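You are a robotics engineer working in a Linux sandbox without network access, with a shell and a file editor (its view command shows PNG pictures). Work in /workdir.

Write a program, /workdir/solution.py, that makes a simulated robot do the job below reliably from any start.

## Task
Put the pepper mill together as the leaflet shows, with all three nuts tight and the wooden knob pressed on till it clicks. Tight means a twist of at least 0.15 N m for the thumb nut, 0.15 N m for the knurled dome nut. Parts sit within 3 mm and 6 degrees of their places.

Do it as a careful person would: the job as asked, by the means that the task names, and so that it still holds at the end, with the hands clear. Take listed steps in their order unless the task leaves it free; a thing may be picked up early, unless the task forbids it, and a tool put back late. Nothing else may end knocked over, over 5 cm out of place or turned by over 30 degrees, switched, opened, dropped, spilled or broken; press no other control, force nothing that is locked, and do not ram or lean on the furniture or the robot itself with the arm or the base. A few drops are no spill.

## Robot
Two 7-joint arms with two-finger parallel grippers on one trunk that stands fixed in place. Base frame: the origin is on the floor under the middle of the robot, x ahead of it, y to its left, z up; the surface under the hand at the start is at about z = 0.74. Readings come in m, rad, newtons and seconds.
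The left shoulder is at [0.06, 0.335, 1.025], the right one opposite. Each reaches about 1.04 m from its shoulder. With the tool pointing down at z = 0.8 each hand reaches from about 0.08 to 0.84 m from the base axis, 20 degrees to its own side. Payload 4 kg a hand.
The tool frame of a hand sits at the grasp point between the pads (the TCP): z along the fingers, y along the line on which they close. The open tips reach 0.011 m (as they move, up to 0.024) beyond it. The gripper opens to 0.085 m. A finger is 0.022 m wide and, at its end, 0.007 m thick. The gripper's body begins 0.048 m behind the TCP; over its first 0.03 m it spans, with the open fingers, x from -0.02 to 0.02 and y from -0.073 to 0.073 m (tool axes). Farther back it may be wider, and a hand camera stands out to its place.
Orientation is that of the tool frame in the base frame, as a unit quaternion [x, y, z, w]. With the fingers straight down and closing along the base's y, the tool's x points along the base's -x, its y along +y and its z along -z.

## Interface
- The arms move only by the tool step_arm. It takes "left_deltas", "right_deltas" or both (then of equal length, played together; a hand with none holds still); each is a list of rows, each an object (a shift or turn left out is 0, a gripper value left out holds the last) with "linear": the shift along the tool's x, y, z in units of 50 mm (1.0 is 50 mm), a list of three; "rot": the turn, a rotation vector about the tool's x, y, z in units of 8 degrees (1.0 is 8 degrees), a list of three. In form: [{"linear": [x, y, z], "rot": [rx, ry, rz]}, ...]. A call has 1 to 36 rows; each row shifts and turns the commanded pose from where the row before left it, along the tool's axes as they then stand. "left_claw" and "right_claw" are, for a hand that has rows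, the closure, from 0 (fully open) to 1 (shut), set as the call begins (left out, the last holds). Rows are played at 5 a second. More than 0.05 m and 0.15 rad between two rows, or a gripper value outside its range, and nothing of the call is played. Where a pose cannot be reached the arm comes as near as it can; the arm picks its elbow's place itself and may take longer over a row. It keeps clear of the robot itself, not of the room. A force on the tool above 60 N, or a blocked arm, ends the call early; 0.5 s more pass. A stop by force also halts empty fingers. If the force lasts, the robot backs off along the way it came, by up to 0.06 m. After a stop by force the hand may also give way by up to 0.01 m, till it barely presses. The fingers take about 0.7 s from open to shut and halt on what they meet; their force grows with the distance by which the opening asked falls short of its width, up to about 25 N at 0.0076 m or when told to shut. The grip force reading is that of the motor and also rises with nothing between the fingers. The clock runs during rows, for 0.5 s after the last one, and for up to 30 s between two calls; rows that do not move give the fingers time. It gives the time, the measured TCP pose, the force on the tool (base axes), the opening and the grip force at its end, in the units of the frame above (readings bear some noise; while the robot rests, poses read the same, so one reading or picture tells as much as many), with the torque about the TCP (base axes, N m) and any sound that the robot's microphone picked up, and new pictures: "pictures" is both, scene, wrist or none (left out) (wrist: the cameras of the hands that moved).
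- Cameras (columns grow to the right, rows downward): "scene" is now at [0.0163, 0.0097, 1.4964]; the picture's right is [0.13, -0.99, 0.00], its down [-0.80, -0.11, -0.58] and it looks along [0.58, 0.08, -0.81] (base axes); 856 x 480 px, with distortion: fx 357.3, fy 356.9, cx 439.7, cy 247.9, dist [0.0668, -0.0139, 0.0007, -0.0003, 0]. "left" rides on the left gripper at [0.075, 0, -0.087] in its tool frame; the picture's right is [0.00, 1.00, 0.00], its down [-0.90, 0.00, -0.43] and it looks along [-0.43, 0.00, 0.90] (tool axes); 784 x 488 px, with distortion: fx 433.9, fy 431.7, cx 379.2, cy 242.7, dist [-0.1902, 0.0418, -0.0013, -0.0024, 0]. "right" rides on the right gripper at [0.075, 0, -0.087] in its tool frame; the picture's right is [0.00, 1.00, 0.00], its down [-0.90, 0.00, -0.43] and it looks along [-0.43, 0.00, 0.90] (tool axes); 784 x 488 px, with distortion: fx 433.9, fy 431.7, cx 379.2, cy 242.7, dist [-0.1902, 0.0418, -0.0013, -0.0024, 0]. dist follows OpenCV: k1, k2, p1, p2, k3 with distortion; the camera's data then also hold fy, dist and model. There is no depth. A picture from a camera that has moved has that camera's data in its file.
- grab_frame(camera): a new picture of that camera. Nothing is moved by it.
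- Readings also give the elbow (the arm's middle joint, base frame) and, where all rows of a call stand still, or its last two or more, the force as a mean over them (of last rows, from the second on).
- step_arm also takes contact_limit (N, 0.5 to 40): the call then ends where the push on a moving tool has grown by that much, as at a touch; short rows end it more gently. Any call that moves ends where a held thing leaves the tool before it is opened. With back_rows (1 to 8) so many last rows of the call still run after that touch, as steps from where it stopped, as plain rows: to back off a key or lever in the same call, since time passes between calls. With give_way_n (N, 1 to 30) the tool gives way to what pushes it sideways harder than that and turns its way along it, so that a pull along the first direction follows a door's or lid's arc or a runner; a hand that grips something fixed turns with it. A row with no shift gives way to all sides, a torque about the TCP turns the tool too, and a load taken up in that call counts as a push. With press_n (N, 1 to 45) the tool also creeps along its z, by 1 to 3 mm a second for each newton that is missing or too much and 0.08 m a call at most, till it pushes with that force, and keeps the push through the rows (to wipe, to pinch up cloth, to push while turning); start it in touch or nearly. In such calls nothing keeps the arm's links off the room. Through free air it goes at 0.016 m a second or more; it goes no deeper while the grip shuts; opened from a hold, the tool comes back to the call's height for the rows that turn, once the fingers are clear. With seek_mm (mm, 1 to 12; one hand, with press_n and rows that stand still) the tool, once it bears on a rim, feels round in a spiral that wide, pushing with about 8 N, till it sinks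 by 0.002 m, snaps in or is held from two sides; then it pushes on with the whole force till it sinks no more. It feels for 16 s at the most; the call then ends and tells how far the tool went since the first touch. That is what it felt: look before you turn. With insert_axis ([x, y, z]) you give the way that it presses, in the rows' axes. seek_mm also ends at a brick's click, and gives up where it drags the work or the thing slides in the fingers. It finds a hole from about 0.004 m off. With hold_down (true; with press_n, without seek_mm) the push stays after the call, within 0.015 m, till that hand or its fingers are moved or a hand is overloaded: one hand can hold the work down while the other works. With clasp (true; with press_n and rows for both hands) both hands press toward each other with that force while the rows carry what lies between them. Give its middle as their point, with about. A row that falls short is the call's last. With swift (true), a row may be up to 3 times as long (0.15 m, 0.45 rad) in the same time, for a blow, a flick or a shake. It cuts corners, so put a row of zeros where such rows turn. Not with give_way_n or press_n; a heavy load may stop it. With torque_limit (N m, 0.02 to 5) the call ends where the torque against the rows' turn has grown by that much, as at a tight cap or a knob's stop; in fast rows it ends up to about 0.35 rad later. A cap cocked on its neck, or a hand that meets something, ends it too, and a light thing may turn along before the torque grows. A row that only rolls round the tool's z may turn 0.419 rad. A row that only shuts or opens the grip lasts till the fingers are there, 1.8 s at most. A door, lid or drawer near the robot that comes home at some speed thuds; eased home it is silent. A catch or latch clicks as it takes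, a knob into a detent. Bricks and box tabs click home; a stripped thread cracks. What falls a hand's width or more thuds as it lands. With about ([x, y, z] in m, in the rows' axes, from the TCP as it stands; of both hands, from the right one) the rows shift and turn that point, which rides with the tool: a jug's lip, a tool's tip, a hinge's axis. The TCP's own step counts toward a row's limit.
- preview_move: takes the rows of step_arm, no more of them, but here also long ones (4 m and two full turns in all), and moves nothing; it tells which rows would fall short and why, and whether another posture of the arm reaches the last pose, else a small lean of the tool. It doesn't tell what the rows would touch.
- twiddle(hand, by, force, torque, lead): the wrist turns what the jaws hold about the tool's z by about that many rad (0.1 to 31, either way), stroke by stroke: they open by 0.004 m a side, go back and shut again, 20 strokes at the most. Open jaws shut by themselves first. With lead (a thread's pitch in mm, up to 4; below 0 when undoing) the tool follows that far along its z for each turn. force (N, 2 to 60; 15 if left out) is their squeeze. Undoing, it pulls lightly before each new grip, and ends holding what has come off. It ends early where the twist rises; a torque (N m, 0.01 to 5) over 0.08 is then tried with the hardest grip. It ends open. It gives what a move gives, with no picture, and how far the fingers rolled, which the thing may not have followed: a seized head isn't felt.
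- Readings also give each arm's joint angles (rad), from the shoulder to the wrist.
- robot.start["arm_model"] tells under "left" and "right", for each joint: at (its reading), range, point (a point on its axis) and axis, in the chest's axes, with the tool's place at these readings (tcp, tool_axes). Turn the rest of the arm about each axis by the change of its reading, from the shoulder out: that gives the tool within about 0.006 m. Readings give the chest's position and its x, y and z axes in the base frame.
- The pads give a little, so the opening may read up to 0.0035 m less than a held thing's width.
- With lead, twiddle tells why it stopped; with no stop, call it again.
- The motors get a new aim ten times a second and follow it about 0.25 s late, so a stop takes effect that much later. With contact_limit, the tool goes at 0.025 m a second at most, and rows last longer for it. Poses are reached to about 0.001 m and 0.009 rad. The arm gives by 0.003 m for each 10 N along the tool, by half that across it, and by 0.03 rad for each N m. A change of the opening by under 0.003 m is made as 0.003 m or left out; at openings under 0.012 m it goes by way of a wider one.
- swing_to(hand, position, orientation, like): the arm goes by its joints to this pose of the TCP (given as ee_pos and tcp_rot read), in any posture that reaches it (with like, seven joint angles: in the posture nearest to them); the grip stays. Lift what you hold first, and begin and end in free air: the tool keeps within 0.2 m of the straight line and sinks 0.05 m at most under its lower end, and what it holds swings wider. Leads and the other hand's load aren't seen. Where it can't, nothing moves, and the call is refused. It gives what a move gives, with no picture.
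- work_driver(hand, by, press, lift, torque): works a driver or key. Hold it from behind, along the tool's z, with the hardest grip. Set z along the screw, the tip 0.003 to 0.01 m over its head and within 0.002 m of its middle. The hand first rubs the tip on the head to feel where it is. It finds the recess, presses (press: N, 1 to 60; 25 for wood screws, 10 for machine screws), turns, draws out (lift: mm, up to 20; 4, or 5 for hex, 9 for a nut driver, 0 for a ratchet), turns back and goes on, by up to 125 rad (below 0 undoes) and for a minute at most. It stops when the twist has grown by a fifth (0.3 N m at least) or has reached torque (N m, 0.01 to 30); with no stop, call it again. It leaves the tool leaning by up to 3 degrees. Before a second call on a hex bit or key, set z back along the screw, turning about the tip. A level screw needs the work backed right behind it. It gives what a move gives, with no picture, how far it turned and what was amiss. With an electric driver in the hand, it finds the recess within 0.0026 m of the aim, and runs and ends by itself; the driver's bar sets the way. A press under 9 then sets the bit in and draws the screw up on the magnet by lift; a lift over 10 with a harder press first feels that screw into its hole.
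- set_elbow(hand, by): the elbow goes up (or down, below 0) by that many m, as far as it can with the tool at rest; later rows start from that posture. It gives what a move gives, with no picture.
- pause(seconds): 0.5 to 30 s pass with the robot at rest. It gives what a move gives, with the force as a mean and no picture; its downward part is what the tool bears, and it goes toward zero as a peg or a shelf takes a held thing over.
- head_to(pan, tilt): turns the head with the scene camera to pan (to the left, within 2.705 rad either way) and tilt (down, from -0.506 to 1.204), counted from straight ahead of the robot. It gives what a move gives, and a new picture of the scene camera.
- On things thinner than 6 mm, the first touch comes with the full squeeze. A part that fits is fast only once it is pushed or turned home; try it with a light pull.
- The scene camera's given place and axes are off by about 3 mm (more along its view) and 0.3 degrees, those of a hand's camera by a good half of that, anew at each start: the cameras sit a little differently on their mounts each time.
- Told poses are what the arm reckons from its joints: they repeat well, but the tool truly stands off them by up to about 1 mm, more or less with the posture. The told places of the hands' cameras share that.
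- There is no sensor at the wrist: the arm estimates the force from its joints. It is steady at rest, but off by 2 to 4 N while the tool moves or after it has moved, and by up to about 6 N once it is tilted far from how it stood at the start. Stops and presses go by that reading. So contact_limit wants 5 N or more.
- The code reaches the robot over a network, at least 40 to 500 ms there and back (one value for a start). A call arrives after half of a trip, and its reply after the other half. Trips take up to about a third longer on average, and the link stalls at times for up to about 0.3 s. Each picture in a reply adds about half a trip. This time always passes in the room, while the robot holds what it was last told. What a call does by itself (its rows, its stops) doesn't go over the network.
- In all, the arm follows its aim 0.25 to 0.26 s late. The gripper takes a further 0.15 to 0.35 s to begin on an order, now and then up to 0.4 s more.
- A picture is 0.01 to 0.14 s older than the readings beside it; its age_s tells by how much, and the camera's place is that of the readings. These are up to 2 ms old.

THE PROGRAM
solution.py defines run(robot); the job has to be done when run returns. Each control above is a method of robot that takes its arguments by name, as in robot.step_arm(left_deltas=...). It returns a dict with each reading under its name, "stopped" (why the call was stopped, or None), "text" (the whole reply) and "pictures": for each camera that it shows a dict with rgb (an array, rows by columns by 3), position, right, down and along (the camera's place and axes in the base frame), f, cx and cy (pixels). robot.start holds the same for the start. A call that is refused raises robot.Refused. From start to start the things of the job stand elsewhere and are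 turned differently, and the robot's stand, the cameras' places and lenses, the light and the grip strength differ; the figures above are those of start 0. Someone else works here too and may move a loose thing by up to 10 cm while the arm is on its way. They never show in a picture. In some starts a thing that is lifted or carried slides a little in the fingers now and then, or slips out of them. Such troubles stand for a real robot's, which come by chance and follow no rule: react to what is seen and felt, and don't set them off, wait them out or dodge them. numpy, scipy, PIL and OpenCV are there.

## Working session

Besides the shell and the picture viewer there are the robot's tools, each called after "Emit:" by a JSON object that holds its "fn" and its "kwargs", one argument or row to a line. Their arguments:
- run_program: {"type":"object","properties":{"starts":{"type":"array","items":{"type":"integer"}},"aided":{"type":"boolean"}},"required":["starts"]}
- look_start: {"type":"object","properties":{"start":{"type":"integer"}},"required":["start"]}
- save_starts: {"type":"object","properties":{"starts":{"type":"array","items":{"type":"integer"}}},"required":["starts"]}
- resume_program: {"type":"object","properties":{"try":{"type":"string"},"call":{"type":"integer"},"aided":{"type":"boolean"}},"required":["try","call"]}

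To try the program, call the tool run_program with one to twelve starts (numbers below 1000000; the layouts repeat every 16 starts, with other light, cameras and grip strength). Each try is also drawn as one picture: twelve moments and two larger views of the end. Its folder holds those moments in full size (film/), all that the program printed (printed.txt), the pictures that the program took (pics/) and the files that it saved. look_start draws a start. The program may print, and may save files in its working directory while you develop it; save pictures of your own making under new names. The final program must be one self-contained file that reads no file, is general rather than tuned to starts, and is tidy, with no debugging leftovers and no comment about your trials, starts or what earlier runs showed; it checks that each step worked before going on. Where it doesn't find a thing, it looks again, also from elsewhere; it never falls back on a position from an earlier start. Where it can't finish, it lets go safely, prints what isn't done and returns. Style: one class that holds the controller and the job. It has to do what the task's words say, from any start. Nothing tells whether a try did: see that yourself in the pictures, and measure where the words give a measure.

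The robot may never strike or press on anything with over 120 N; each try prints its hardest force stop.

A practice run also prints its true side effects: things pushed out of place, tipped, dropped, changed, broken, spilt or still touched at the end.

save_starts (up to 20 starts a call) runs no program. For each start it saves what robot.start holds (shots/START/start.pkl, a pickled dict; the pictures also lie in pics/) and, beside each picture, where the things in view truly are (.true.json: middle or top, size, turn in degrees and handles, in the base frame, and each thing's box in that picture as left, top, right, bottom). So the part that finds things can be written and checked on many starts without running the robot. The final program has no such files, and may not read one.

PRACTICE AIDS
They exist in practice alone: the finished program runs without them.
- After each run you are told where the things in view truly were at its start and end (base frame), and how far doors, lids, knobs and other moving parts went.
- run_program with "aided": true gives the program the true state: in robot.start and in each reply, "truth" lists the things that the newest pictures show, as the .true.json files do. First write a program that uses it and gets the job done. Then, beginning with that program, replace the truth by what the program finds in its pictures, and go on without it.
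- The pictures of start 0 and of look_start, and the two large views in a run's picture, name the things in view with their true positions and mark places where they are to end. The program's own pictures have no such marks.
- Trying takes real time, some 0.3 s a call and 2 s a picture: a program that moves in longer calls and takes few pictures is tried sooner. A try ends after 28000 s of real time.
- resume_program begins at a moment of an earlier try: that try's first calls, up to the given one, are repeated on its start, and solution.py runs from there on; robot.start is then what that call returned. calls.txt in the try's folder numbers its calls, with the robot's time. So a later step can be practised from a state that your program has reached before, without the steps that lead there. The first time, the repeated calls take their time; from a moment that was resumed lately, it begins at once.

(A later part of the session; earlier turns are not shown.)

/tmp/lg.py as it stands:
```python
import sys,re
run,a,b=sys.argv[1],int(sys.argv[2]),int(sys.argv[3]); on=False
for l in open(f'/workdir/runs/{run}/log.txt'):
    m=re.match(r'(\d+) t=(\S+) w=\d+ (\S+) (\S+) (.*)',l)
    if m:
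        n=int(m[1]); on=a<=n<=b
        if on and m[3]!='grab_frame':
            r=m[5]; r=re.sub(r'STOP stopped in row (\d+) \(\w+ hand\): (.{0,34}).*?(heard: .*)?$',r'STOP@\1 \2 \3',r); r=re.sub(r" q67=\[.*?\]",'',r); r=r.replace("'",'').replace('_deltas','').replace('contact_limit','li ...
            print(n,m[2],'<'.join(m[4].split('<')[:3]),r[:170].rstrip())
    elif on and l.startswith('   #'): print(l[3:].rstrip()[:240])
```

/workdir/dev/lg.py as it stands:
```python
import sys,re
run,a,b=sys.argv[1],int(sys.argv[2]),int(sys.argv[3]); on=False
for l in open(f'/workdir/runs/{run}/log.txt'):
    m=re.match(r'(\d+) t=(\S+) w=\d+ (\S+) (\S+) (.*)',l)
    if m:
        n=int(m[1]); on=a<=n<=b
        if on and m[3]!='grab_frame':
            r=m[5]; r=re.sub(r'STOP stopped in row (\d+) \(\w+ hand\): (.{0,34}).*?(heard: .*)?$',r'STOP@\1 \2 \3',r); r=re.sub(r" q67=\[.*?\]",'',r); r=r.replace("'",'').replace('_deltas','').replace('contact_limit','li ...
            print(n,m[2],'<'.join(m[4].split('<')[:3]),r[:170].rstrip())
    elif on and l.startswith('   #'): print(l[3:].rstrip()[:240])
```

```bash
cd /workdir && cat src/e_plan.py; cat src/b_parts.py
```

```text
# ---------------------------------------------------------------- room to move

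CORNER, TILE = np.array([100.0, -750.0]), 2.0
MARGINS, MARGIN_COSTS = (1, 2, 4, 7, 12), (50.0, 2.5, 0.8, 0.3, 0.1)


def tiles(points):
    index = np.round((points[..., :2] - CORNER) / TILE).astype(int)
    return np.clip(index[..., 0], 0, 559), np.clip(index[..., 1], 0, 799)


def terrain(points):
    """Height maps of the table with these points on it, grown sideways by each of the margins (in tiles)."""
    heights = np.full((560, 800), TABLE, np.float32)
    np.maximum.at(heights, tiles(points), points[:, 2])
    maps = []
    for ring in range(1, MARGINS[-1] + 1):
        heights = cv2.dilate(heights, cv2.getStructuringElement(cv2.MORPH_RECT if ring % 3 == 1 else cv2.MORPH_CROSS,
                                                                (3, 3)))
        if ring in MARGINS:
            maps.append(heights)
    return np.stack(maps, -1)


def intrusion(ground, body, poses):
    """For each pose and margin, how far the body's points lack their headroom."""
    poses = np.asarray(poses)
    points = body[:, :3] @ poses[:, :3, :3].transpose(0, 2, 1) + poses[:, None, :3, 3]
    return (ground[tiles(points)] - (points[..., 2] - body[:, 3])[..., None]).max(1)


def crowding(ground, body, poses):
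    """A cost for each pose: small where the body comes near things, and large where it would touch them."""
    return np.clip(intrusion(ground, body, poses) / (0.5, 3, 3, 3, 3), 0, 1) @ MARGIN_COSTS


def arched(heights, runs):
    """The lowest profile over these heights that has one crest, and no slope steeper than two in one."""
    sloped = (heights - 2 * abs(runs[:, None] - runs)).max(1)
    return np.minimum(np.maximum.accumulate(sloped), np.maximum.accumulate(sloped[::-1])[::-1])


def hidden(screens, points, eye):
    """The share of the points that the (shape, pose) screens hide from the eye."""
    return np.any([blocked(s, carry(inverse(T), points), carry(inverse(T), eye)) for s, T in screens], 0).mean()


# ---------------------------------------------------------------- grips

def pinch(width, low, high, pitch, *frames):
    """A way to hold a part: its width between the pads, the ends of the line of touch, the greatest pitch
    of the tool, and frames whose y is the way the fingers close and whose z is the line of touch."""
    return SimpleNamespace(width=width, low=low, high=high, pitch=pitch, frames=frames or [np.eye(4)])


def endwise(length):
    """The pinch that holds a round part by its ends, to get it out of a tight place."""
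    return pinch(length, -3, 6, 45, *(shift(z=length / 2) @ turn(Z * -90) @ turn(X * 90) @ turn(Z * a) for a in (0, 180)))


PINCHES = {
    "drawer": [pinch(6.8, 19, 34, 15, shift(-24, 3.2), shift(24, 3.2))],
    "burr": [pinch(39.8, 17, 30, 180)],
    "shaft": [pinch(9.9, 64, 86, 135), pinch(9.9, 25, 50, 105)],
    "cone": [pinch(17.6, 27, 42, 180), endwise(42.0)],
    "hopper": [pinch(4.6, 2, 18, 30, shift(0, -34.6, 23) @ turn(X * 20.5)),
               pinch(63.5, 3, 12.5, 105, shift(z=12.5) @ turn(X * 180))],
    "bridge": [pinch(23.9, 0, 7.8, 45)],
    "nut": [pinch(24.2, 4, 13.7, 180), endwise(13.7)],
    "bush": [pinch(22.8, 8.2, 16.6, 180), endwise(16.6)],
    "collar": [pinch(33.8, 0, 7.6, 60)],
    "crank": [pinch(22.0, 0, 7.8, 45, shift(4))],
    "dome": [pinch(24.6, 1, 12, 180), endwise(19.0)],
    "knob": [pinch(30.0, 20, 30, 180), endwise(34.0)],
}
SPARE = 14.0
REVERSIBLE = ("burr", "bridge", "collar")

# The tilts at which a part may be set down, in order of choice, where it is not only upright.
PUT_DOWN = {"nut": (0, 90), "bush": (0, 90), "dome": (0, 90), "knob": (0, 77), "cone": (0, 96), "shaft": (90,),
            "hopper": (0, 75)}


def finger_places(way):
    """Poses of the finger tips on a line of touch, each with a cost."""
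    touch = np.outer(np.linspace(way.low, way.high, 20), Z)
    for pitch in range(-way.pitch, way.pitch + 1, 15):
        R = pointing_down(0, pitch)
        offsets = [(across, 0, 0) for across in (0, -5, 5, -9, 9) if abs(across) <= abs(pitch) / 3]
        offsets += [(0, 0, deeper) for deeper in (3, 6) if abs(abs(pitch) - 90) < 20]
        for offset, height in product(offsets, np.arange(way.low - 4, way.high + 4.1, 1.5)):
            tips = placed(R, height * Z + carry(R, offset))
            x, _, z = carry(inverse(tips), touch).T
            covered = ((abs(x) < 9) & (z < -1.5) & (z > -34)).mean()
            length = covered * (way.high - way.low)
            if length > 2.4 and z.min() > -30:
                shallow = max(0, min(6.5, 0.62 * (way.high - way.low)) - length)
                cost = 1.6 * (1 - covered) + 1.5 * shallow + abs(z.max() + 3) / 30
                yield cost + abs(pitch) / 60 + abs(offset[0]) / 30, tips


@lru_cache(maxsize=None)
def grips(kind):
    """Each grip's cost and pinch, and the tool's pose in the part's frame before and after the pads square it."""
    yaws = (0, 180) if kind in ("drawer", "crank", "hopper") else (0,)
    rolls = (0, -5, 5, -10, 10) if kind in ("drawer", "crank", "bridge") else (0,)
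    found = []
    for rank, way in enumerate(PINCHES[kind]):
        for (cost, tips), F, yaw, roll in product(finger_places(way), way.frames, yaws, rolls):
            G, back = F @ turn(Z * yaw) @ tips, shift(z=-tip_reach(way.width))
            found.append(SimpleNamespace(cost=cost + abs(roll) / 8 + 4 * rank, pinch=way,
                                         T=G @ turn(X * roll) @ back, squared=G @ back))
    return sorted(found, key=lambda grip: grip.cost)


def fingers(width):
    """The gripper's points as it stands open round a part, its tips as far out as when shut on it."""
    return gripper_points(width + SPARE) + (0, 0, tip_reach(width) - tip_reach(width + SPARE), 0)


def squeezed(way, T):
    """A part's pose in the tool's frame once the pads have centred and squared it."""
    F = T @ way.frames[0]
    touch = carry(F, carry(inverse(F), Z * (tip_reach(way.width) - 6)) * (1, 0, 1))
    return pose(touch * (1, 0, 1)) @ swing(F[:3, 1], Y * np.sign(F[1, 1])) @ pose(-touch) @ T


def spun(kind, T):
    """The poses that differ from T by a turn that leaves the part as it is."""
    return np.array([T @ turn(Z * a) for a in range(0, 360, {**PERIOD, "shaft": 90, "dome": 45}.get(kind, 15))])


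def flipped(kind, T):
    return T @ about(pose(SHAPES[kind].middle), turn(X * 180))


def resting(kind, T, floor):
    """T, raised or lowered until the part touches the floor."""
    return moved(T, Z * (floor - carry(T, SHAPES[kind].skin[:, 0])[:, 2].min()))


def way_out(T):
    """The steepest direction in which the fingers slide off what lies between them."""
    return unit(Z - T[2, 1] * T[:3, 1])


# ---------------------------------------------------------------- the leaflet's steps

def stage(kind, seat, *ledges, deep=None):
    """A part's seat in the case's frame, the heights at which it may catch on its way down,
    and the height that it has to get below before it is let go."""
    return SimpleNamespace(kind=kind, seat=seat, ledges=ledges, deep=deep or seat[2, 3] + 3.0)


SHAFT_TIP, SQUARE_TOP, SQUARE_FOOT, PIN_TOP = 158.8, 147.4, 139.5, 165.8
BURR_TOP, BEARING_TOP, BRIDGE_TOP = 88.0, 64.0, 123.0
ON_SHAFT = (SHAFT_TIP, SQUARE_TOP, SQUARE_FOOT)
STEPS = {
    "drawer": stage("drawer", shift(0, -56.5, 8)),
    "outer burr": stage("burr", shift(z=58), DECK),
    "shaft": stage("shaft", shift(z=50), BEARING_TOP),
    "cone burr": stage("cone", shift(z=BEARING_TOP), *ON_SHAFT, BURR_TOP),
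    "hopper": stage("hopper", shift(z=DECK), BURR_TOP),
    "bridge": stage("bridge", shift(z=SHOULDER), SHAFT_TIP, POST_TOP),
    "left thumb nut": stage("nut", shift(-POST_X, 0, BRIDGE_TOP), POST_TOP, deep=POST_TOP - 2.3),
    "right thumb nut": stage("nut", shift(POST_X, 0, BRIDGE_TOP), POST_TOP, deep=POST_TOP - 2.3),
    "bush": stage("bush", shift(z=SHOULDER), *ON_SHAFT, BRIDGE_TOP),
    "collar": stage("collar", shift(z=131.8), *ON_SHAFT),
    "crank": stage("crank", shift(z=139.8), SHAFT_TIP, SQUARE_TOP),
    "dome nut": stage("dome", shift(z=147.8), SHAFT_TIP, deep=SHAFT_TIP - 2.3),
    "knob": stage("knob", shift(CRANK_ARM, 0, 147.8), PIN_TOP, deep=PIN_TOP - 5),
}
DRAWER_OUT, DRAWER_HALF_IN = shift(0, -176, 10.2), shift(0, -108, 10.2)
MOVING = ("shaft", "crank", "knob")

# Where to try again, as x, y and yaw, when a part catches on a ledge.
PROBES = [(0, 0, 0)] * 2 + [(*radius * heading(a)[:2], 0) for radius, first in ((0.9, 0), (1.8, 30))
                            for a in first + np.array([0, 180, 60, 240, 120, 300])]
TWISTS = [(0, 0, side * a) for a in range(4, 46, 4) for side in (1, -1)]

# Where the drawer's way in is checked, as y, and how much higher it is tried when it catches.
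DRAWER_STOPS = (-160, -144, -126, -108)
DRAWER_RISES = (0, 2, -2, 3.5, -3.5)


@lru_cache(maxsize=None)
def mill_shape(names):
    """The case with these parts at their seats; those that sit loosely only hide things."""
    pieces = [SHAPES["case"]]
    for name in names:
        s = posed(SHAPES[STEPS[name].kind], STEPS[name].seat)
        firm = STEPS[name].kind in ("burr", "bridge", "nut")
        pieces.append(s if firm else shape(skin=[s.skin], bands=[s.bands], hulls=[s.hulls]))
    return joined(*pieces)


def in_bearing(shaft, fitted):
    """The shaft's pose with its foot in the bearing, leaning as it did but no more than the fitted parts allow."""
    foot = STEPS["shaft"].seat[:3, 3]
    lean = turn_vector(swing(Z, carry(shaft, 100 * Z) - foot))
    most = 0.0 if "bush" in fitted else 2.6 if "bridge" in fitted else 6.0
    return pose(foot) @ turn(unit(lean) * min(norm(lean), most)) @ turn(Z * bearing(shaft[:3, 0]))


def in_lane(case, points, margin):
    """Which points lie in the drawer's way into the case."""
    x, y, _ = carry(inverse(case), points).T
    return (abs(x) < 51 + margin) & (y < 0) & (y > DRAWER_OUT[1, 3] - 20 - margin)


# ---------------------------------------------------------------- the gripper

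def tip_reach(gap):
    """How far the finger tips stand beyond the TCP at this opening."""
    return np.sqrt(57.15 ** 2 - (gap / 2 - 4.9) ** 2) - 32.0


def link(a, b, half_width, half_thickness):
    """A bar between two (y, z) points of the tool frame."""
    run = np.subtract(b, a)
    bar = block(-half_width, half_width, -half_thickness, norm(run) + half_thickness,
                -half_thickness, half_thickness, 5.0)
    return posed(bar, shift(0, *a) @ turn(X * bearing(run)))


@lru_cache(maxsize=None)
def gripper_at(gap):
    half, tip = gap / 2, tip_reach(gap)
    finger = joined(block(-11, 11, half, half + 7.6, tip - 38, tip),
                    block(-11, 11, half + 7.6, half + 14, tip - 38, tip - 5.5, 4.0),
                    block(-15, 15, half, half + 18, tip - 57, tip - 35, 5.0),
                    block(-14, 14, half + 18, half + 33, tip - 57, tip - 42, 5.0),
                    link((half + 8, tip - 61), (13, -82), 19.5, 7.5),
                    link((half + 26, tip - 50), (62, -68 - gap / 5), 13.5, 7.5))
    return joined(finger, posed(finger, turn(Z * 180)),
                  block(-15, 15, -42, 42, -100, -48, 6.0), block(-39, 39, -39, 39, -330, -100, 12.0),
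                  block(-56, -30, -18, 18, -121, -81, 7.0), block(60, 98, -20, 20, -118, -92, 7.0),
                  block(35, 86, -49, 49, -169, -142, 9.0), block(82, 98, -20, 20, -92, -90, 7.0))


def gripper(gap):
    return gripper_at(round(float(gap) * 2) / 2)


def thinned(points, sizes):
    """One point of each voxel: the one that sticks out most, forward and sideways."""
    order = np.argsort(-points[:, 2] - np.hypot(*points.T[:2]))
    voxels = np.floor(points / np.reshape(sizes, (-1, 1)))[order]
    return points[order[np.unique(voxels, axis=0, return_index=True)[1]]]


@lru_cache(maxsize=None)
def gripper_points(gap):
    """Points of the gripper, each with the headroom that it should keep: the tips need the least."""
    points = gripper(gap).skin[:, 0]
    behind = tip_reach(gap) - points[:, 2]
    points = np.r_[thinned(points[behind < 20], 4), thinned(points[behind >= 20], 9)]
    return np.c_[points, np.minimum(8, 0.6 + 0.2 * (tip_reach(gap) - points[:, 2]))]


def pad_edges(gap):
    """The lines of the finger pads that the hand's own camera sees sharply."""
    half, tip = gap / 2, tip_reach(gap)
    runs = [((11, half + 1.6, tip - 35), (11, half + 1.6, tip - 6), 1.5),
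            ((11, half + 6.7, tip - 33), (11, half + 6.7, tip - 6), 1.5),
            ((11, half + 2.5, tip - 3.2), (11, half + 6, tip - 3.2), 0.45),
            ((-10.7, half, tip - 35), (-10.7, half, tip - 5), 1.5),
            ((-7, half, tip), (7, half, tip), 1.2)]
    return shape([line(np.multiply(a, (1, side, 1)), np.multiply(b, (1, side, 1)), unit(X - Z), unit(Z - X), pitch)
                  for a, b, pitch in runs for side in (1, -1)])


# ---------------------------------------------------------------- the arms

HANDS = ("left", "right")
SIDE = {"left": 1, "right": -1}
OTHER = {"left": "right", "right": "left"}
CAMERA, SIGHT, SIGHT_ANGLE = np.array([75.0, 0, -87]), unit([-0.43, 0, 0.903]), 25.5
UPPER_ARM, FOREARM, WRIST_TO_TCP = 421.0, 314.4, 309.5


def posture(hand, shoulder, poses):
    """With the elbow up: the wrist's distance from the shoulder, its bend and its roll (0 to 360)."""
    poses = np.asarray(poses)
    arm = poses[..., :3, 3] - WRIST_TO_TCP * poses[..., :3, 2] - shoulder
    stretch, way = np.linalg.norm(arm, axis=-1, keepdims=True), unit(arm)
    along = np.clip((stretch ** 2 + UPPER_ARM ** 2 - FOREARM ** 2) / (2 * stretch), 0, UPPER_ARM)
    elbow = along * way + np.sqrt(UPPER_ARM ** 2 - along ** 2) * unit(Z - way[..., 2:] * way)
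    x, y, z = np.einsum("...i,...ij->j...", unit(arm - elbow), poses[..., :3, :3])
    return stretch[..., 0], np.degrees(np.arccos(np.clip(z, -1, 1))), -SIDE[hand] * np.degrees(np.arctan2(y, -x)) % 360


def eye_pose(target, distance, yaw, tilt):
    """The tool's pose at which its camera looks at the target toward yaw, tilt degrees off straight down."""
    R = pointing_down(yaw, tilt - SIGHT_ANGLE)
    return placed(R, target - carry(R, CAMERA + distance * SIGHT))


def lean_and_yaw(T):
    """A tool's orientation as a lean (rotation vector) from pointing down at some yaw."""
    lean = swing(-Z, T[:3, 2])
    return turn_vector(lean), bearing(-(inverse(lean) @ T)[:3, 0])


# ---------------------------------------------------------------- the mill's parts

TABLE, BOARD, RIBS = 740.0, 748.0, 756.0
DECK, SHOULDER, POST_TOP, POST_X = 75.0, 115.0, 134.8, 50.0
CRANK_ARM = 78.0


def case_shape():
    """Its x points to the right of someone who faces the drawer's opening."""
    wall, pocket = 59.7, 20.55
    body = [block(-wall, -pocket, -wall, wall, 7, DECK), block(pocket, wall, -wall, wall, 7, DECK),
            block(-pocket, pocket, -wall, -pocket, 7, DECK), block(-pocket, pocket, pocket, wall, 7, DECK),
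            frame(rectangle(-wall, wall, -wall, wall), 7.7, DECK, 3.0), box(-69.5, 69.5, -wall, 69.6, 0.9, 6.7, 3.0)]
    marks = [mark([(x, y, DECK) for x, y in rectangle(-pocket, pocket, -pocket, pocket)], Z),
             mark([(x, -wall, z) for x, z in rectangle(-52.5, 52.5, 7.7, 44.1)], -Y, 3.0),
             mark([(x, -wall, z) for x, z in rectangle(-25.1, 25.1, 46.4, 62.2)], -Y)]
    post = lathe([(0, DECK), (5.3, DECK), (5.3, SHOULDER), (3, SHOULDER), (3, POST_TOP - 1), (2, POST_TOP),
                  (0, POST_TOP)])
    return joined(*body, *marks, tube(5.6, 9, 56, 64), *(posed(post, shift(side * POST_X)) for side in (-1, 1)))


def drawer_shape():
    """Its origin is under the middle of its front face, and y points into the case."""
    walls = [block(-49.7, -46, 6, 106.8, 0, 30.7), block(46, 49.7, 6, 106.8, 0, 30.7),
             block(-49.7, 49.7, 103.2, 106.8, 0, 30.7), block(-49.7, 49.7, 6, 106.8, 0, 3),
             box(-50.8, 50.8, 0, 6.3, 0, 34, 3.0), block(-6, 6, -18, -10, 11, 23)]
    rims = [frame(rectangle(-49.7, 49.7, 6.3, 106.8), 0.3, 30.7, 3.0),
            mark([(x, y, 30.7) for x, y in rectangle(-46, 46, 5, 103.2)], Z, 3.0),
            *(mark([(side * 49.7, y, 3.4) for y in (7, 106)], side * X, 6.0) for side in (-1, 1))]
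    knob = lathe([(0, 0), (3.6, 0), (3.6, 7.5), (7.3, 11.5), (7.3, 17), (6.3, 18), (0, 18)])
    knob = posed(shape([knob.edges]), shift(z=17) @ turn(X * 90))
    return joined(*walls, *rims, knob)


def crank_shape():
    """Its origin is under the square hole."""
    side = [(-11, 7.5), (-9.8, 9.8), (-7, 11), (9, 11), (80, 7.4), (84, 5.4), (86, 2)]
    return joined(frame([(x, -y) for x, y in side] + side[::-1], 0, 7.8), block(-10, 30, -10, 10, 0, 7.8),
                  block(30, 84, -7.2, 7.2, 0, 7.8), mouths(rectangle(-4, 4, -4, 4), 0, 7.8),
                  posed(rod(3, 7.8, 26), shift(CRANK_ARM)))


def dome_shape():
    lobes = [radius * heading(45 * k + offset)[:2] for k in range(8)
             for radius, offset in ((12.4, -3), (12.4, 3), (11.1, 22.5))]
    core = lathe([(3, 0), (10.9, 0), (10.9, 12), (3, 12)])
    cap = lathe([(0, 12), (10.3, 12), (9.2, 15.2), (6.8, 17.4), (3.6, 18.6), (0, 19)])
    mouth = mark([(x, y, 0) for x, y in circle(3.0)], -Z, 0.4)
    return joined(frame(lobes, 0, 12, 1.8), shape(skin=[core.skin], bands=[core.bands]), cap, mouth)


def shaft_shape():
    """Its long sides have few edge samples, since only its ends tell how high it stands."""
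    stem = rod(4.95, 0, 89.4)
    sides = abs(stem.edges[:, 1, 2]) > 0.5
    edges = stem.edges[~sides | (stem.edges[:, 0, 2] % 4.5 < 1.5)]
    return joined(shape([edges], [stem.skin], [stem.bands]), box(-3.5, 3.5, -3.5, 3.5, 89.4, 97.3, 1.5),
                  lathe([(0, 97.3), (3, 97.3), (3, 107.7), (2, 108.7), (0, 108.7)]))


def board_shape():
    corners = [turn(Z * quarter)[:2, :2] @ ((106, 106) + 14 * heading(a)[:2])
               for quarter in (0, 90, 180, 270) for a in (0, 30, 60, 90)]
    return joined(frame(corners, 0, 8, 6.0), block(-119, 119, -119, 119, 0, 8, 4.0))


def leaflet_shape():
    """A sheet that leans back; its origin is the middle of its foot, and y points behind it."""
    sheet = joined(frame(rectangle(-210, 210, 0, 297), -0.5, 0, 5.0), block(-210, 210, 0, 297, -0.5, 0, 4.0))
    return posed(sheet, turn(X * 60))


SHAPES = {
    "board": board_shape(),
    "leaflet": leaflet_shape(),
    "case": case_shape(),
    "drawer": drawer_shape(),
    "burr": joined(box(-19.8, 19.8, -19.8, 19.8, 0, 30), mouths(circle(15.9), 0, 30)),
    "shaft": shaft_shape(),
    "cone": lathe([(5.4, 0), (13.4, 0), (13.4, 3), (8.8, 20), (8.8, 42), (5.4, 42)]),
    "hopper": lathe([(29.1, 0), (31.5, 0), (31.5, 12.5), (42.4, 40), (40.3, 40), (29.1, 12.5)], 2.5),
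    "bridge": joined(box(-63, 63, -11.95, 11.95, 0, 7.8), mouths(circle(8.1), 0, 7.8),
                     *(mouths(circle(3.5, side * POST_X), 0, 7.8) for side in (-1, 1))),
    "nut": lathe([(3.4, 0), (7.2, 0), (7.2, 4), (12.2, 4), (12.2, 13.7), (3.4, 13.7)]),
    "bush": lathe([(5.45, 0), (7.5, 0), (7.5, 8.2), (11.5, 8.2), (11.5, 16.6), (5.45, 16.6)]),
    "collar": tube(5.45, 17, 0, 7.6),
    "crank": crank_shape(),
    "dome": dome_shape(),
    "knob": lathe([(3, 0), (9.2, 0), (9.2, 18), (12.6, 19.6), (14.6, 22.5), (15.1, 26), (14.6, 29.3), (12.2, 32.2),
                   (7, 33.7), (0, 34), (0, 18), (3, 18)]),
    "holder": tube(6.2, 14, 0, 30),
    "peg": rod(4.5, 0, 12),
    "rib": block(-4, 4, -45, 45, 0, 8),
}

# What is fixed on the board that holds the shaft, and on the one that bears the bridge.
HOLDER_PLACE, PEG_PLACE, RIB_PLACES = shift(90, 86, 8), shift(75, -22, 8), (shift(-34, 63, 8), shift(30, 63, 8))

# Colours as log ratios (red/green, green/blue, brightness) to the table top's, and their spreads.
PAINTS = {
    "wood": ((0.14, 0.0, -0.6), (0.09, 0.14, 0.35)),
    "copper": ((0.5, 0.38, -1.0), (0.16, 0.18, 0.5)),
    "brass": ((0.07, 0.58, -0.25), (0.11, 0.2, 0.55)),
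    "black": ((-0.16, -0.26, -1.0), (0.08, 0.11, 0.35)),
    "iron": ((-0.14, -0.23, -0.55), (0.08, 0.11, 0.35)),
    "steel": ((-0.13, -0.22, -0.12), (0.07, 0.11, 0.33)),
    "white": ((-0.16, -0.25, 0.32), (0.05, 0.07, 0.35)),
    "mirrored table": ((-0.02, -0.04, -0.72), (0.05, 0.08, 0.3)),
}
PAINT_OF = {"board": "white", "leaflet": "white", "case": "wood", "drawer": "wood", "knob": "wood",
            "hopper": "copper", "nut": "brass", "bush": "brass", "bridge": "black", "crank": "black",
            "burr": "iron", "cone": "iron", "shaft": "steel", "collar": "steel", "dome": "steel"}

# The turn about its z after which a part that is not round looks the same.
PERIOD = {"board": 90, "leaflet": 360, "case": 360, "drawer": 360, "crank": 360, "bridge": 180, "burr": 90}

# The tilts at which things may come to rest.
TILTS = {"board": (0,), "leaflet": (0,), "case": (0,), "drawer": (0,), "bridge": (0,), "crank": (0,),
         "burr": (0, 90), "shaft": (0, 90), "collar": (0, 20), "hopper": (0, 15, 75, 180)}
ANY_TILT = (0, 22, 45, 70, 93, 180)

# The things that face the robot: their least yaw, and the span from there.
YAWS = {"case": (-150, 120), "leaflet": (-110, 40)}
FLOORS = {"board": (TABLE,), "leaflet": (TABLE,), "case": (TABLE,),
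          "bridge": (TABLE, BOARD, RIBS), "crank": (TABLE, BOARD, RIBS)}
```

```bash
cd /workdir && python3 dev/lg.py 016_start36 405 520 | cut -c1-220 | head -120; ls runs/016_start36 | head -20; cat dev/cs.py | head -40
```

```text
405 1368.3 steer<lower<pass_ledge {right: 1, lim: 6.0} r:[570.3, 55.7, 919.7] F[-0.7, -0.3, -0.4] g22.8/41.6
406 1369.6 steer<lower<pass_ledge {right: 1, lim: 6.0} r:[571.3, 56.7, 917.6] F[-1.3, -0.9, -0.3] g22.8/41.0
407 1372.0 steer<lower<pass_ledge {right: 7, lim: 6.0} r:[571.2, 56.3, 917.0] F[0.0, -0.5, 0.8] g22.8/40.7 STOP@7 the force on the tool changed by a
# ledge bush 147.40 try 8 [  4.3   3.6 148.8] [2.7 2.3]
408 1373.5 steer<lower<pass_ledge {right: 2, lim: 6.0} r:[568.2, 59.6, 921.6] F[-0.4, -1.3, -0.8] g22.8/41.2
# gauge bush case 0.67 d[0.1 0.2 0.7] 0.1 | shaft 0.56 [-0.  0. 50.] lean[ 0.1 -0.1] y0.1 | HELD 0.66 [  0.7   1.1 153.8] lean[-0.1 -0.1] y-0.3 d[-0.   0.7 -0.4]
411 1378.3 steer<lower<pass_ledge {right: 2, lim: 6.0} r:[566.3, 62.3, 919.7] F[0.1, -1.9, 0.4] g22.8/40.7
412 1379.5 steer<lower<pass_ledge {right: 1, lim: 6.0} r:[566.5, 62.1, 917.6] F[0.3, -1.0, 0.4] g22.8/41.0
413 1381.9 steer<lower<pass_ledge {right: 7, lim: 6.0} r:[565.6, 61.9, 909.2] F[-0.1, -0.4, -0.6] g22.8/40.6
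# ledge bush 147.40 try 9 [ -1.6  -1.5 141.4] [-0.2 -0.2]
414 1383.3 steer<lower<pass_ledge {right: 1, lim: 6.0} r:[567.5, 60.5, 910.0] F[-1.5, 0.3, -0.9] g22.8/40.9
415 1385.8 steer<lower<pass_ledge {right: 7, lim: 6.0} r:[566.5, 60.7, 901.9] F[-0.1, -1.4, -0.1] g22.8/40.5
# ledge bush 139.50 try 0 [ -0.4  -0.3 134.2] [-0.2 -0.1]
416 1387.1 steer<lower<pass_ledge {right: 1, lim: 6.0} r:[566.8, 59.8, 897.3] F[-0.3, -0.2, -0.8] g22.8/41.5
# gauge bush case 0.65 d[-0.4 -0.1  0.7] -0.2 | shaft 0.60 [-0.  -0.  50.2] lean[0.2 0.4] y0.1 | HELD 0.59 [  1.   -0.4 129. ] lean[ 0.1 -0.9] y0.5 d[-0.2  0.6  0.5]
419 1392.9 steer<lower<pass_ledge {right: 1, lim: 6.0} r:[566.8, 60.8, 896.0] F[0.1, -0.1, 0.0] g22.8/40.7
420 1394.1 steer<lower<pass_ledge {right: 1, lim: 6.0} r:[567.4, 60.5, 892.5] F[-0.8, -0.5, -1.2] g22.8/40.5
421 1396.5 steer<lower<pass_ledge {right: 6, lim: 6.0} r:[568.0, 60.7, 888.7] F[-2.0, -1.0, 2.7] g22.8/41.1
# ledge bush 123.00 try 0 [ -0.3   0.9 120.5] [0. 0.]
422 1397.8 steer<lower<fit {right: 1, lim: 6.0} r:[568.0, 60.7, 888.6] F[-2.5, -1.6, 4.6] g22.8/41.0
423 1399.8 steer<lower<fit {right: 6, lim: 6.0} r:[568.1, 60.8, 888.5] F[-1.2, -0.6, 0.5] g22.8/40.3 STOP@5 the force on the tool changed by a
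# gauge bush case 0.66 d[0.3 0.2 0.9] 0.1 | shaft 0.62 [-0.   0.  50.1] lean[-0.  -0.1] y0.1 | HELD 0.64 [ -0.4   0.4 120.5] lean[-0.1 -0. ] y-0.1 d[ 0.1  0.4 -0.4]
426 1404.7 steer<lower<fit {right: 1, lim: 6.0} r:[568.0, 60.8, 888.5] F[-2.2, -1.3, 3.2] g22.8/40.8
427 1406.9 steer<lower<fit {right: 8, lim: 6.0} r:[568.0, 60.8, 888.4] F[-1.7, -0.6, 0.3] g22.8/40.8 STOP@6 the force on the tool changed by a
# gauge bush case 0.65 d[ 0.3 -0.   1. ] 0.0 | shaft 0.62 [-0.   0.  50.2] lean[-0.  -0.2] y0.1 | HELD 0.62 [ -0.6   0.4 120.5] lean[ 0.1 -0.2] y-0.2 d[ 0.1  0.3 -0.1]
430 1413.7 fit<assemble<persist {right: 9} r:[568.1, 60.6, 941.5] F[-0.6, -1.3, -1.0] g22.8/40.8
# TROUBLE bush the bush did not come down to its seat
# CHECKPOINT trouble 430 cpu 224
431 1415.8 notice_loss<recover<persist {seconds: 1}
432 1419.9 travel<park<bring {left: 14} l:[353.3, 500.7, 1042.9] F[1.2, -0.7, 0.5] g85.2/0.0
# watch left [240  30  62] 0.47 [0.5 0.5]
433 1424.0 travel<watch<fit {left: 14, left_claw: 0.0} l:[518.0, 153.1, 963.3] F[-2.0, 1.1, -1.2] g85.2/0.1
# gauge bush case 0.70 d[-0.4 -0.4  0.8] -0.1 | shaft 0.54 [ 0.   0.  50.1] lean[0.1 0. ] y0.1 | HELD 0.67 [ -0.2   0.8 173. ] lean[-0.5  0.6] y0.1 d[0.2 0.4 0.4]
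436 1431.2 steer<lower<pass_ledge {right: 2, lim: 6.0} r:[566.6, 60.5, 932.8] F[0.8, -0.9, 0.5] g22.8/40.9
# gauge bush case 0.72 d[ 0.5 -0.   1. ] 0.1 | shaft 0.59 [-0.   0.  50.3] lean[0.1 0. ] y0.1 | HELD 0.68 [ -0.4  -0.5 165. ] lean[0.3 0.1] y0.2 d[-0.1  0.3 -0.6]
439 1436.5 steer<lower<pass_ledge {right: 1, lim: 6.0} r:[566.8, 60.4, 931.4] F[-0.8, -0.9, 0.2] g22.8/41.3
440 1437.8 steer<lower<pass_ledge {right: 1, lim: 6.0} r:[567.7, 59.6, 928.8] F[-1.2, 0.0, -0.5] g22.8/40.5
441 1440.2 steer<lower<pass_ledge {right: 7, lim: 6.0} r:[566.6, 61.0, 920.6] F[-0.8, 0.0, -0.3] g22.8/40.7
# ledge bush 158.80 try 0 [ -0.9  -0.8 152.8] [ 0.  -0.1]
442 1441.6 steer<lower<pass_ledge {right: 2, lim: 6.0} r:[566.8, 59.5, 918.0] F[-0.9, 0.9, -0.2] g22.8/40.7
443 1444.0 steer<lower<pass_ledge {right: 7, lim: 6.0} r:[567.4, 59.9, 908.9] F[-0.9, -1.4, 0.4] g22.8/40.7
# ledge bush 147.40 try 0 [  0.2   0.3 141.1] [ 0.  -0.1]
444 1445.3 steer<lower<pass_ledge {right: 1, lim: 6.0} r:[567.1, 60.6, 909.9] F[0.1, -2.0, -0.6] g22.8/40.5
445 1447.7 steer<lower<pass_ledge {right: 7, lim: 6.0} r:[567.0, 59.9, 901.8] F[-0.4, -0.9, -1.4] g22.8/40.9
# ledge bush 139.50 try 0 [  0.2  -0.1 134. ] [ 0.  -0.1]
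446 1448.9 steer<lower<pass_ledge {right: 1, lim: 6.0} r:[567.3, 60.1, 897.1] F[-0.6, 0.2, -1.2] g22.8/40.6
# gauge bush case 0.70 d[-0.4  0.1  0.8] -0.1 | shaft 0.54 [-0. -0. 50.] lean[0.1 0.1] y0.1 | HELD 0.62 [  0.3  -0.2 129.4] lean[-0.2 -0.7] y0.2 d[-0.1  0.3  0.1]
449 1454.3 steer<lower<pass_ledge {right: 1, lim: 6.0} r:[567.4, 59.8, 895.6] F[-0.8, -1.0, -0.5] g22.8/41.0
450 1455.5 steer<lower<pass_ledge {right: 1, lim: 6.0} r:[567.0, 60.4, 892.2] F[0.7, -0.7, -0.9] g22.8/40.9
451 1458.2 steer<lower<pass_ledge {right: 6, lim: 6.0} r:[567.3, 60.1, 888.5] F[0.6, 0.4, 1.2] g22.8/41.0 STOP@6 the force on the tool changed by a
# ledge bush 123.00 try 0 [ -0.1   0.1 120.9] [0. 0.]
452 1459.6 steer<lower<pass_ledge {right: 2, lim: 6.0} r:[567.1, 60.3, 897.5] F[-0.6, -0.1, -1.6] g22.8/40.9
# gauge bush case 0.70 d[-0.  -0.   0.7] -0.0 | shaft 0.55 [-0.  0. 50.] lean[ 0.1 -0. ] y0.1 | HELD 0.64 [ -0.3   0.  129.2] lean[ 0.1 -0.6] y-0.3 d[-0.   0.4  0.8]
455 1465.0 steer<lower<pass_ledge {right: 1, lim: 6.0} r:[566.9, 59.4, 894.7] F[-0.2, 0.0, -1.1] g22.8/40.6
456 1466.2 steer<lower<pass_ledge {right: 1, lim: 6.0} r:[567.3, 59.9, 893.8] F[-0.1, 0.6, -0.4] g22.8/41.1
457 1468.5 steer<lower<pass_ledge {right: 7, lim: 6.0} r:[567.6, 60.5, 888.6] F[-1.4, -0.7, 4.8] g22.8/40.9
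# ledge bush 123.00 try 1 [ -0.8   0.4 120.3] [0. 0.]
458 1469.7 steer<lower<fit {right: 1, lim: 6.0} r:[567.6, 60.5, 888.6] F[-1.4, -0.6, 5.1] g22.8/40.6
459 1471.8 steer<lower<fit {right: 6, lim: 6.0} r:[567.7, 60.5, 888.3] F[-0.8, 0.2, 0.9] g22.8/40.8 STOP@5 the force on the tool changed by a
# gauge bush case 0.71 d[ 0.5 -0.3  1. ] 0.1 | shaft 0.55 [-0.   0.  50.1] lean[-0.2 -0.3] y0.1 | HELD 0.62 [ -0.7   0.5 120.6] lean[-0.2 -0.1] y0.3 d[-0.   0.2 -1. ]
462 1477.1 steer<lower<fit {right: 1, lim: 6.0} r:[567.7, 60.5, 888.3] F[-1.2, -0.3, 2.4] g22.8/40.8
463 1479.2 steer<lower<fit {right: 8, lim: 6.0} r:[567.7, 60.5, 888.3] F[-0.6, 0.2, 1.1] g22.8/41.2 STOP@5 the force on the tool changed by a
# gauge bush case 0.71 d[0.1 0.1 1.1] 0.0 | shaft 0.53 [-0.   0.  50.1] lean[-0.1 -0.3] y0.1 | HELD 0.63 [ -0.8   0.5 120.7] lean[-0.3 -0.2] y0.3 d[ 0.1  0.3 -0.2]
466 1486.2 fit<assemble<persist {right: 9} r:[568.1, 59.6, 941.0] F[0.7, -0.6, -1.6] g22.8/41.2
# TROUBLE bush the bush did not come down to its seat
# CHECKPOINT trouble 466 cpu 242
467 1488.2 notice_loss<recover<persist {seconds: 1}
468 1492.0 travel<park<bring {left: 14} l:[352.1, 500.6, 1044.2] F[0.5, 0.5, -0.9] g85.2/0.1
# watch left [240  40  72] 0.91 [0.6 0.6]
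469 1496.4 travel<watch<fit {left: 14, left_claw: 0.0} l:[493.7, 153.4, 944.6] F[0.3, -0.5, 0.3] g85.2/0.2
# gauge bush case 0.70 d[ 3.5 -1.4  0.5] 0.2 | shaft 0.54 [-0.   0.  50.2] lean[-0.6 -0.6] y0.1 | HELD 0.69 [ -3.2   2.1 172.4] lean[-0.2 -1.2] y-0.2 d[-0.1  0.3  0.9]
472 1502.3 steer<lower<pass_ledge {right: 2, lim: 6.0} r:[566.7, 56.9, 933.6] F[-0.4, -0.9, -0.7] g22.8/41.0
# gauge bush case 0.69 d[0.3 0.2 1. ] 0.1 | shaft 0.63 [-0.   0.  50.2] lean[-0.6 -0.5] y0.1 | HELD 0.66 [ -1.5   1.2 165.4] lean[0.3 0.5] y-0.2 d[-0.4  0.7 -0.1]
475 1507.1 steer<lower<pass_ledge {right: 1, lim: 6.0} r:[567.1, 57.0, 931.0] F[-0.7, -1.2, -1.3] g22.8/40.2
476 1508.2 steer<lower<pass_ledge {right: 1, lim: 6.0} r:[566.7, 56.8, 929.6] F[-0.8, -1.1, -0.7] g22.8/40.5
477 1510.7 steer<lower<pass_ledge {right: 7, lim: 6.0} r:[566.5, 56.0, 921.3] F[0.3, -1.0, -1.0] g22.8/40.8
# ledge bush 158.80 try 0 [ -0.2   0.9 153. ] [-1.   1.2]
478 1512.1 steer<lower<pass_ledge {right: 2, lim: 6.0} r:[566.6, 56.4, 917.6] F[0.0, -0.7, -0.1] g22.8/41.1
479 1514.5 steer<lower<pass_ledge {right: 7, lim: 6.0} r:[566.5, 56.6, 911.3] F[-0.9, -1.6, -0.5] g22.8/40.8
# ledge bush 147.40 try 0 [ -1.    0.8 143.1] [-0.9  1.1]
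480 1515.8 steer<lower<pass_ledge {right: 1, lim: 6.0} r:[566.5, 56.6, 909.6] F[-0.3, -0.9, -0.5] g22.8/40.9
481 1518.3 steer<lower<pass_ledge {right: 7, lim: 6.0} r:[566.2, 56.8, 902.1] F[-1.1, -0.1, -2.1] g22.8/41.3
# ledge bush 139.50 try 0 [ -1.2   0.7 133.9] [-0.8  1. ]
482 1519.6 steer<lower<pass_ledge {right: 1, lim: 6.0} r:[565.5, 56.0, 897.5] F[-2.0, -0.2, -0.7] g22.8/41.1
# gauge bush case 0.67 d[-0.4 -0.1  0.7] -0.1 | shaft 0.41 [ 0.   0.  50.1] lean[-0.7 -0.3] y0.1 | HELD 0.56 [ -0.1  -0.3 130.1] lean[-0. -1.] y0.3 d[ 0.3  0.5 -0.6]
485 1524.5 steer<lower<pass_ledge {right: 1, lim: 6.0} r:[565.7, 55.3, 895.4] F[-1.1, -0.1, 0.1] g22.8/40.7
486 1525.8 steer<lower<pass_ledge {right: 1, lim: 6.0} r:[565.7, 55.4, 891.9] F[-0.7, -0.5, 0.7] g22.8/40.8
487 1528.3 steer<lower<pass_ledge {right: 6, lim: 6.0} r:[566.3, 55.5, 888.6] F[-1.1, -0.5, 1.9] g22.8/40.8 STOP@6 the force on the tool changed by a
# ledge bush 123.00 try 0 [  0.    0.6 121.4] [0. 0.]
488 1530.0 steer<lower<pass_ledge {right: 2, lim: 6.0} r:[565.5, 55.6, 890.2] F[1.2, 0.5, 1.7] g22.8/40.9 STOP@2 the force on the tool changed by a
# gauge bush case 0.68 d[ 1.7 -1.7  1.1] -0.1 | shaft 0.65 [-0.1  0.  50.3] lean[-0.9 -1.1] y0.1 | HELD 0.59 [ -1.6   1.5 123.3] lean[-0.1  0.1] y0.2 d[ 0.2  0.6 -0.6]
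491 1535.0 steer<lower<pass_ledge {right: 2, lim: 6.0} r:[564.3, 53.7, 893.3] F[0.6, 1.1, -1.1] g22.8/40.2
492 1536.2 steer<lower<pass_ledge {right: 1, lim: 6.0} r:[564.4, 53.8, 891.8] F[0.2, 0.4, -0.8] g22.8/40.9
493 1538.7 steer<lower<pass_ledge {right: 7, lim: 6.0} r:[563.9, 53.9, 889.0] F[-0.8, 0.7, 0.7] g22.8/41.0 STOP@7 the force on the tool changed by a
# ledge bush 123.00 try 1 [  0.2   0.  122.1] [0. 0.]
494 1540.2 steer<lower<pass_ledge {right: 2, lim: 6.0} r:[564.4, 53.1, 896.3] F[-0.8, 0.2, -1.5] g22.8/41.1
495 1541.4 steer<lower<pass_ledge {right: 1, lim: 6.0} r:[563.7, 53.0, 894.6] F[-0.9, 0.0, -1.0] g22.8/40.9
496 1542.6 steer<lower<pass_ledge {right: 1, lim: 6.0} r:[563.7, 53.4, 892.3] F[-1.0, -0.3, -1.4] g22.8/40.4
497 1545.0 steer<lower<pass_ledge {right: 7, lim: 6.0} r:[564.4, 53.6, 888.7] F[-1.1, 0.1, -0.4] g22.8/41.0 STOP@7 the force on the tool changed by a
# ledge bush 123.00 try 2 [  0.5   0.3 121.8] [0. 0.]
498 1546.4 steer<lower<pass_ledge {right: 2, lim: 6.0} r:[563.7, 54.6, 896.1] F[-0.3, -0.4, -1.3] g22.8/40.7
# gauge bush case 0.68 d[-0.5 -0.1  1.2] -0.0 | shaft 0.60 [ 0.  -0.  50.2] lean[ 0.5 -0.7] y0.1 | HELD 0.56 [ -0.8  -0.4 129.8] lean[ 0.4 -0.6] y0.1 d[ 1.   0.2 -0.5]
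501 1552.0 steer<lower<pass_ledge {right: 1, lim: 6.0} r:[564.5, 55.5, 894.3] F[-0.6, -1.2, -1.2] g22.8/41.4
502 1553.5 steer<lower<pass_ledge {right: 2, lim: 6.0} r:[564.0, 53.6, 891.4] F[-0.8, -1.1, -0.1] g22.8/40.6
503 1556.0 steer<lower<pass_ledge {right: 7, lim: 6.0} r:[564.5, 53.8, 888.7] F[-0.9, -0.1, 0.7] g22.8/41.0 STOP@7 the force on the tool changed by a
# ledge bush 123.00 try 3 [ -0.4   0.2 122.6] [0. 0.]
504 1557.8 steer<lower<pass_ledge {right: 2, lim: 6.0} r:[564.1, 53.5, 888.7] F[-1.2, -1.2, 0.0] g22.8/40.4 STOP@2 the force on the tool changed by a
505 1559.1 steer<lower<pass_ledge {right: 2, lim: 6.0} r:[565.3, 53.8, 894.3] F[-1.6, 1.1, -0.4] g22.8/41.1
506 1560.5 steer<lower<pass_ledge {right: 2, lim: 6.0} r:[564.3, 53.5, 891.0] F[-1.0, 0.0, -0.7] g22.8/40.5
507 1563.1 steer<lower<pass_ledge {right: 7, lim: 6.0} r:[564.6, 53.0, 888.6] F[0.0, -0.2, 0.3] g22.8/40.4 STOP@7 the force on the tool changed by a
# ledge bush 123.00 try 4 [  0.5   0.2 122.4] [0. 0.]
508 1564.7 steer<lower<pass_ledge {right: 2, lim: 6.0} r:[563.9, 52.5, 889.0] F[-1.3, -2.6, -0.6] g22.8/40.6 STOP@2 the force on the tool changed by a
509 1566.1 steer<lower<pass_ledge {right: 2, lim: 6.0} r:[564.1, 54.6, 893.5] F[-0.5, -1.3, -1.3] g22.8/40.7
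510 1567.3 steer<lower<pass_ledge {right: 1, lim: 6.0} r:[564.2, 53.3, 891.0] F[-0.8, -0.6, -0.7] g22.8/40.5
511 1569.6 steer<lower<pass_ledge {right: 7, lim: 6.0} r:[563.7, 54.3, 890.2] F[-0.6, -1.6, 0.4] g22.8/40.7 STOP@7 the force on the tool changed by a
# ledge bush 123.00 try 5 [ -0.8  -0.6 124. ] [0. 0.]
512 1571.1 steer<lower<pass_ledge {right: 2, lim: 6.0} r:[565.1, 53.2, 895.5] F[-0.3, -0.4, -1.7] g22.8/40.7
# gauge bush case 0.67 d[ 1.1 -0.7  1.2] -0.2 | shaft 0.58 [-0.  -0.  50.1] lean[-0.6 -0.6] y0.1 | HELD 0.55 [ -0.5   1.6 129. ] lean[ 0.  -0.1] y0.3 d[-0.3  0.4  0.2]
515 1576.7 steer<lower<pass_ledge {right: 1, lim: 6.0} r:[563.9, 53.2, 892.8] F[-0.8, -1.1, -0.3] g22.8/40.6
516 1577.9 steer<lower<pass_ledge {right: 1, lim: 6.0} r:[564.9, 53.5, 892.4] F[-1.3, -1.1, -0.7] g22.8/40.4
calls.txt
ck_000.pkl
ck_073.pkl
ck_081.pkl
ck_113.pkl
ck_141.pkl
ck_180.pkl
ck_209.pkl
ck_244.pkl
ck_293.pkl
ck_345.pkl
ck_430.pkl
ck_466.pkl
ck_550.pkl
ck_606.pkl
ck_671.pkl
ck_805.pkl
ck_891.pkl
ck_927.pkl
film
"""cs.py run [a b]: true case pose whenever it changed, and named parts in the case frame"""
from lib import *
d='/workdir/runs/'+sys.argv[1]; a,b=(int(sys.argv[2]),int(sys.argv[3])) if len(sys.argv)>3 else (0,9999); kinds=sys.argv[4:]
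last=None; C=None; lastp={}
for f in sorted(glob.glob(d+'/v[0-9]*.pkl'),key=lambda f:int(f.split('/v')[-1][:-5])):
    n=int(f.split('/v')[-1][:-5])
    if not a<=n<=b: continue
    tr=pickle.load(open(f,'rb'))['truth'] or []
    for t in tr:
        if NAMES.get(t['name'])=='case':
            C=tpose(t)
            if last is None or norm((C-last)[:3,3])>2.5 or abs(wrapped(bearing(C[:3,0])-bearing(last[:3,0])))>2.5: print(n,'case',C[:3,3],round(bearing(C[:3,0]))); last=C
    for t in tr:
        k=NAMES.get(t['name'])
        if k in kinds and C is not None:
            p=carry(inverse(C),np.array(t['centre'])*1000)-np.array([0,0,MID[k][2]]); y=wrapped(t['yaw']-bearing(C[:3,0]))
            if norm(p[:2])<90 and (k not in lastp or norm(p-lastp[k][0])>1.2 or abs(y-lastp[k][1])>2): print(n,'  ',k,p,round(y),np.array(t['size'])*1000); lastp[k]=(p,y)
```

```bash
cd /workdir && for s in 32 33 34 35 36 37 40 42 44 46 47; do echo "== $s"; grep -E "plan bush|gripped bush|sight bush" runs/016_start$s/printed.txt | cut -c1-200 | head -8; done
```

```text
== 32
== 33
== 34
== 35
== 36
== 37
== 40
== 42
== 44
== 46
== 47
```

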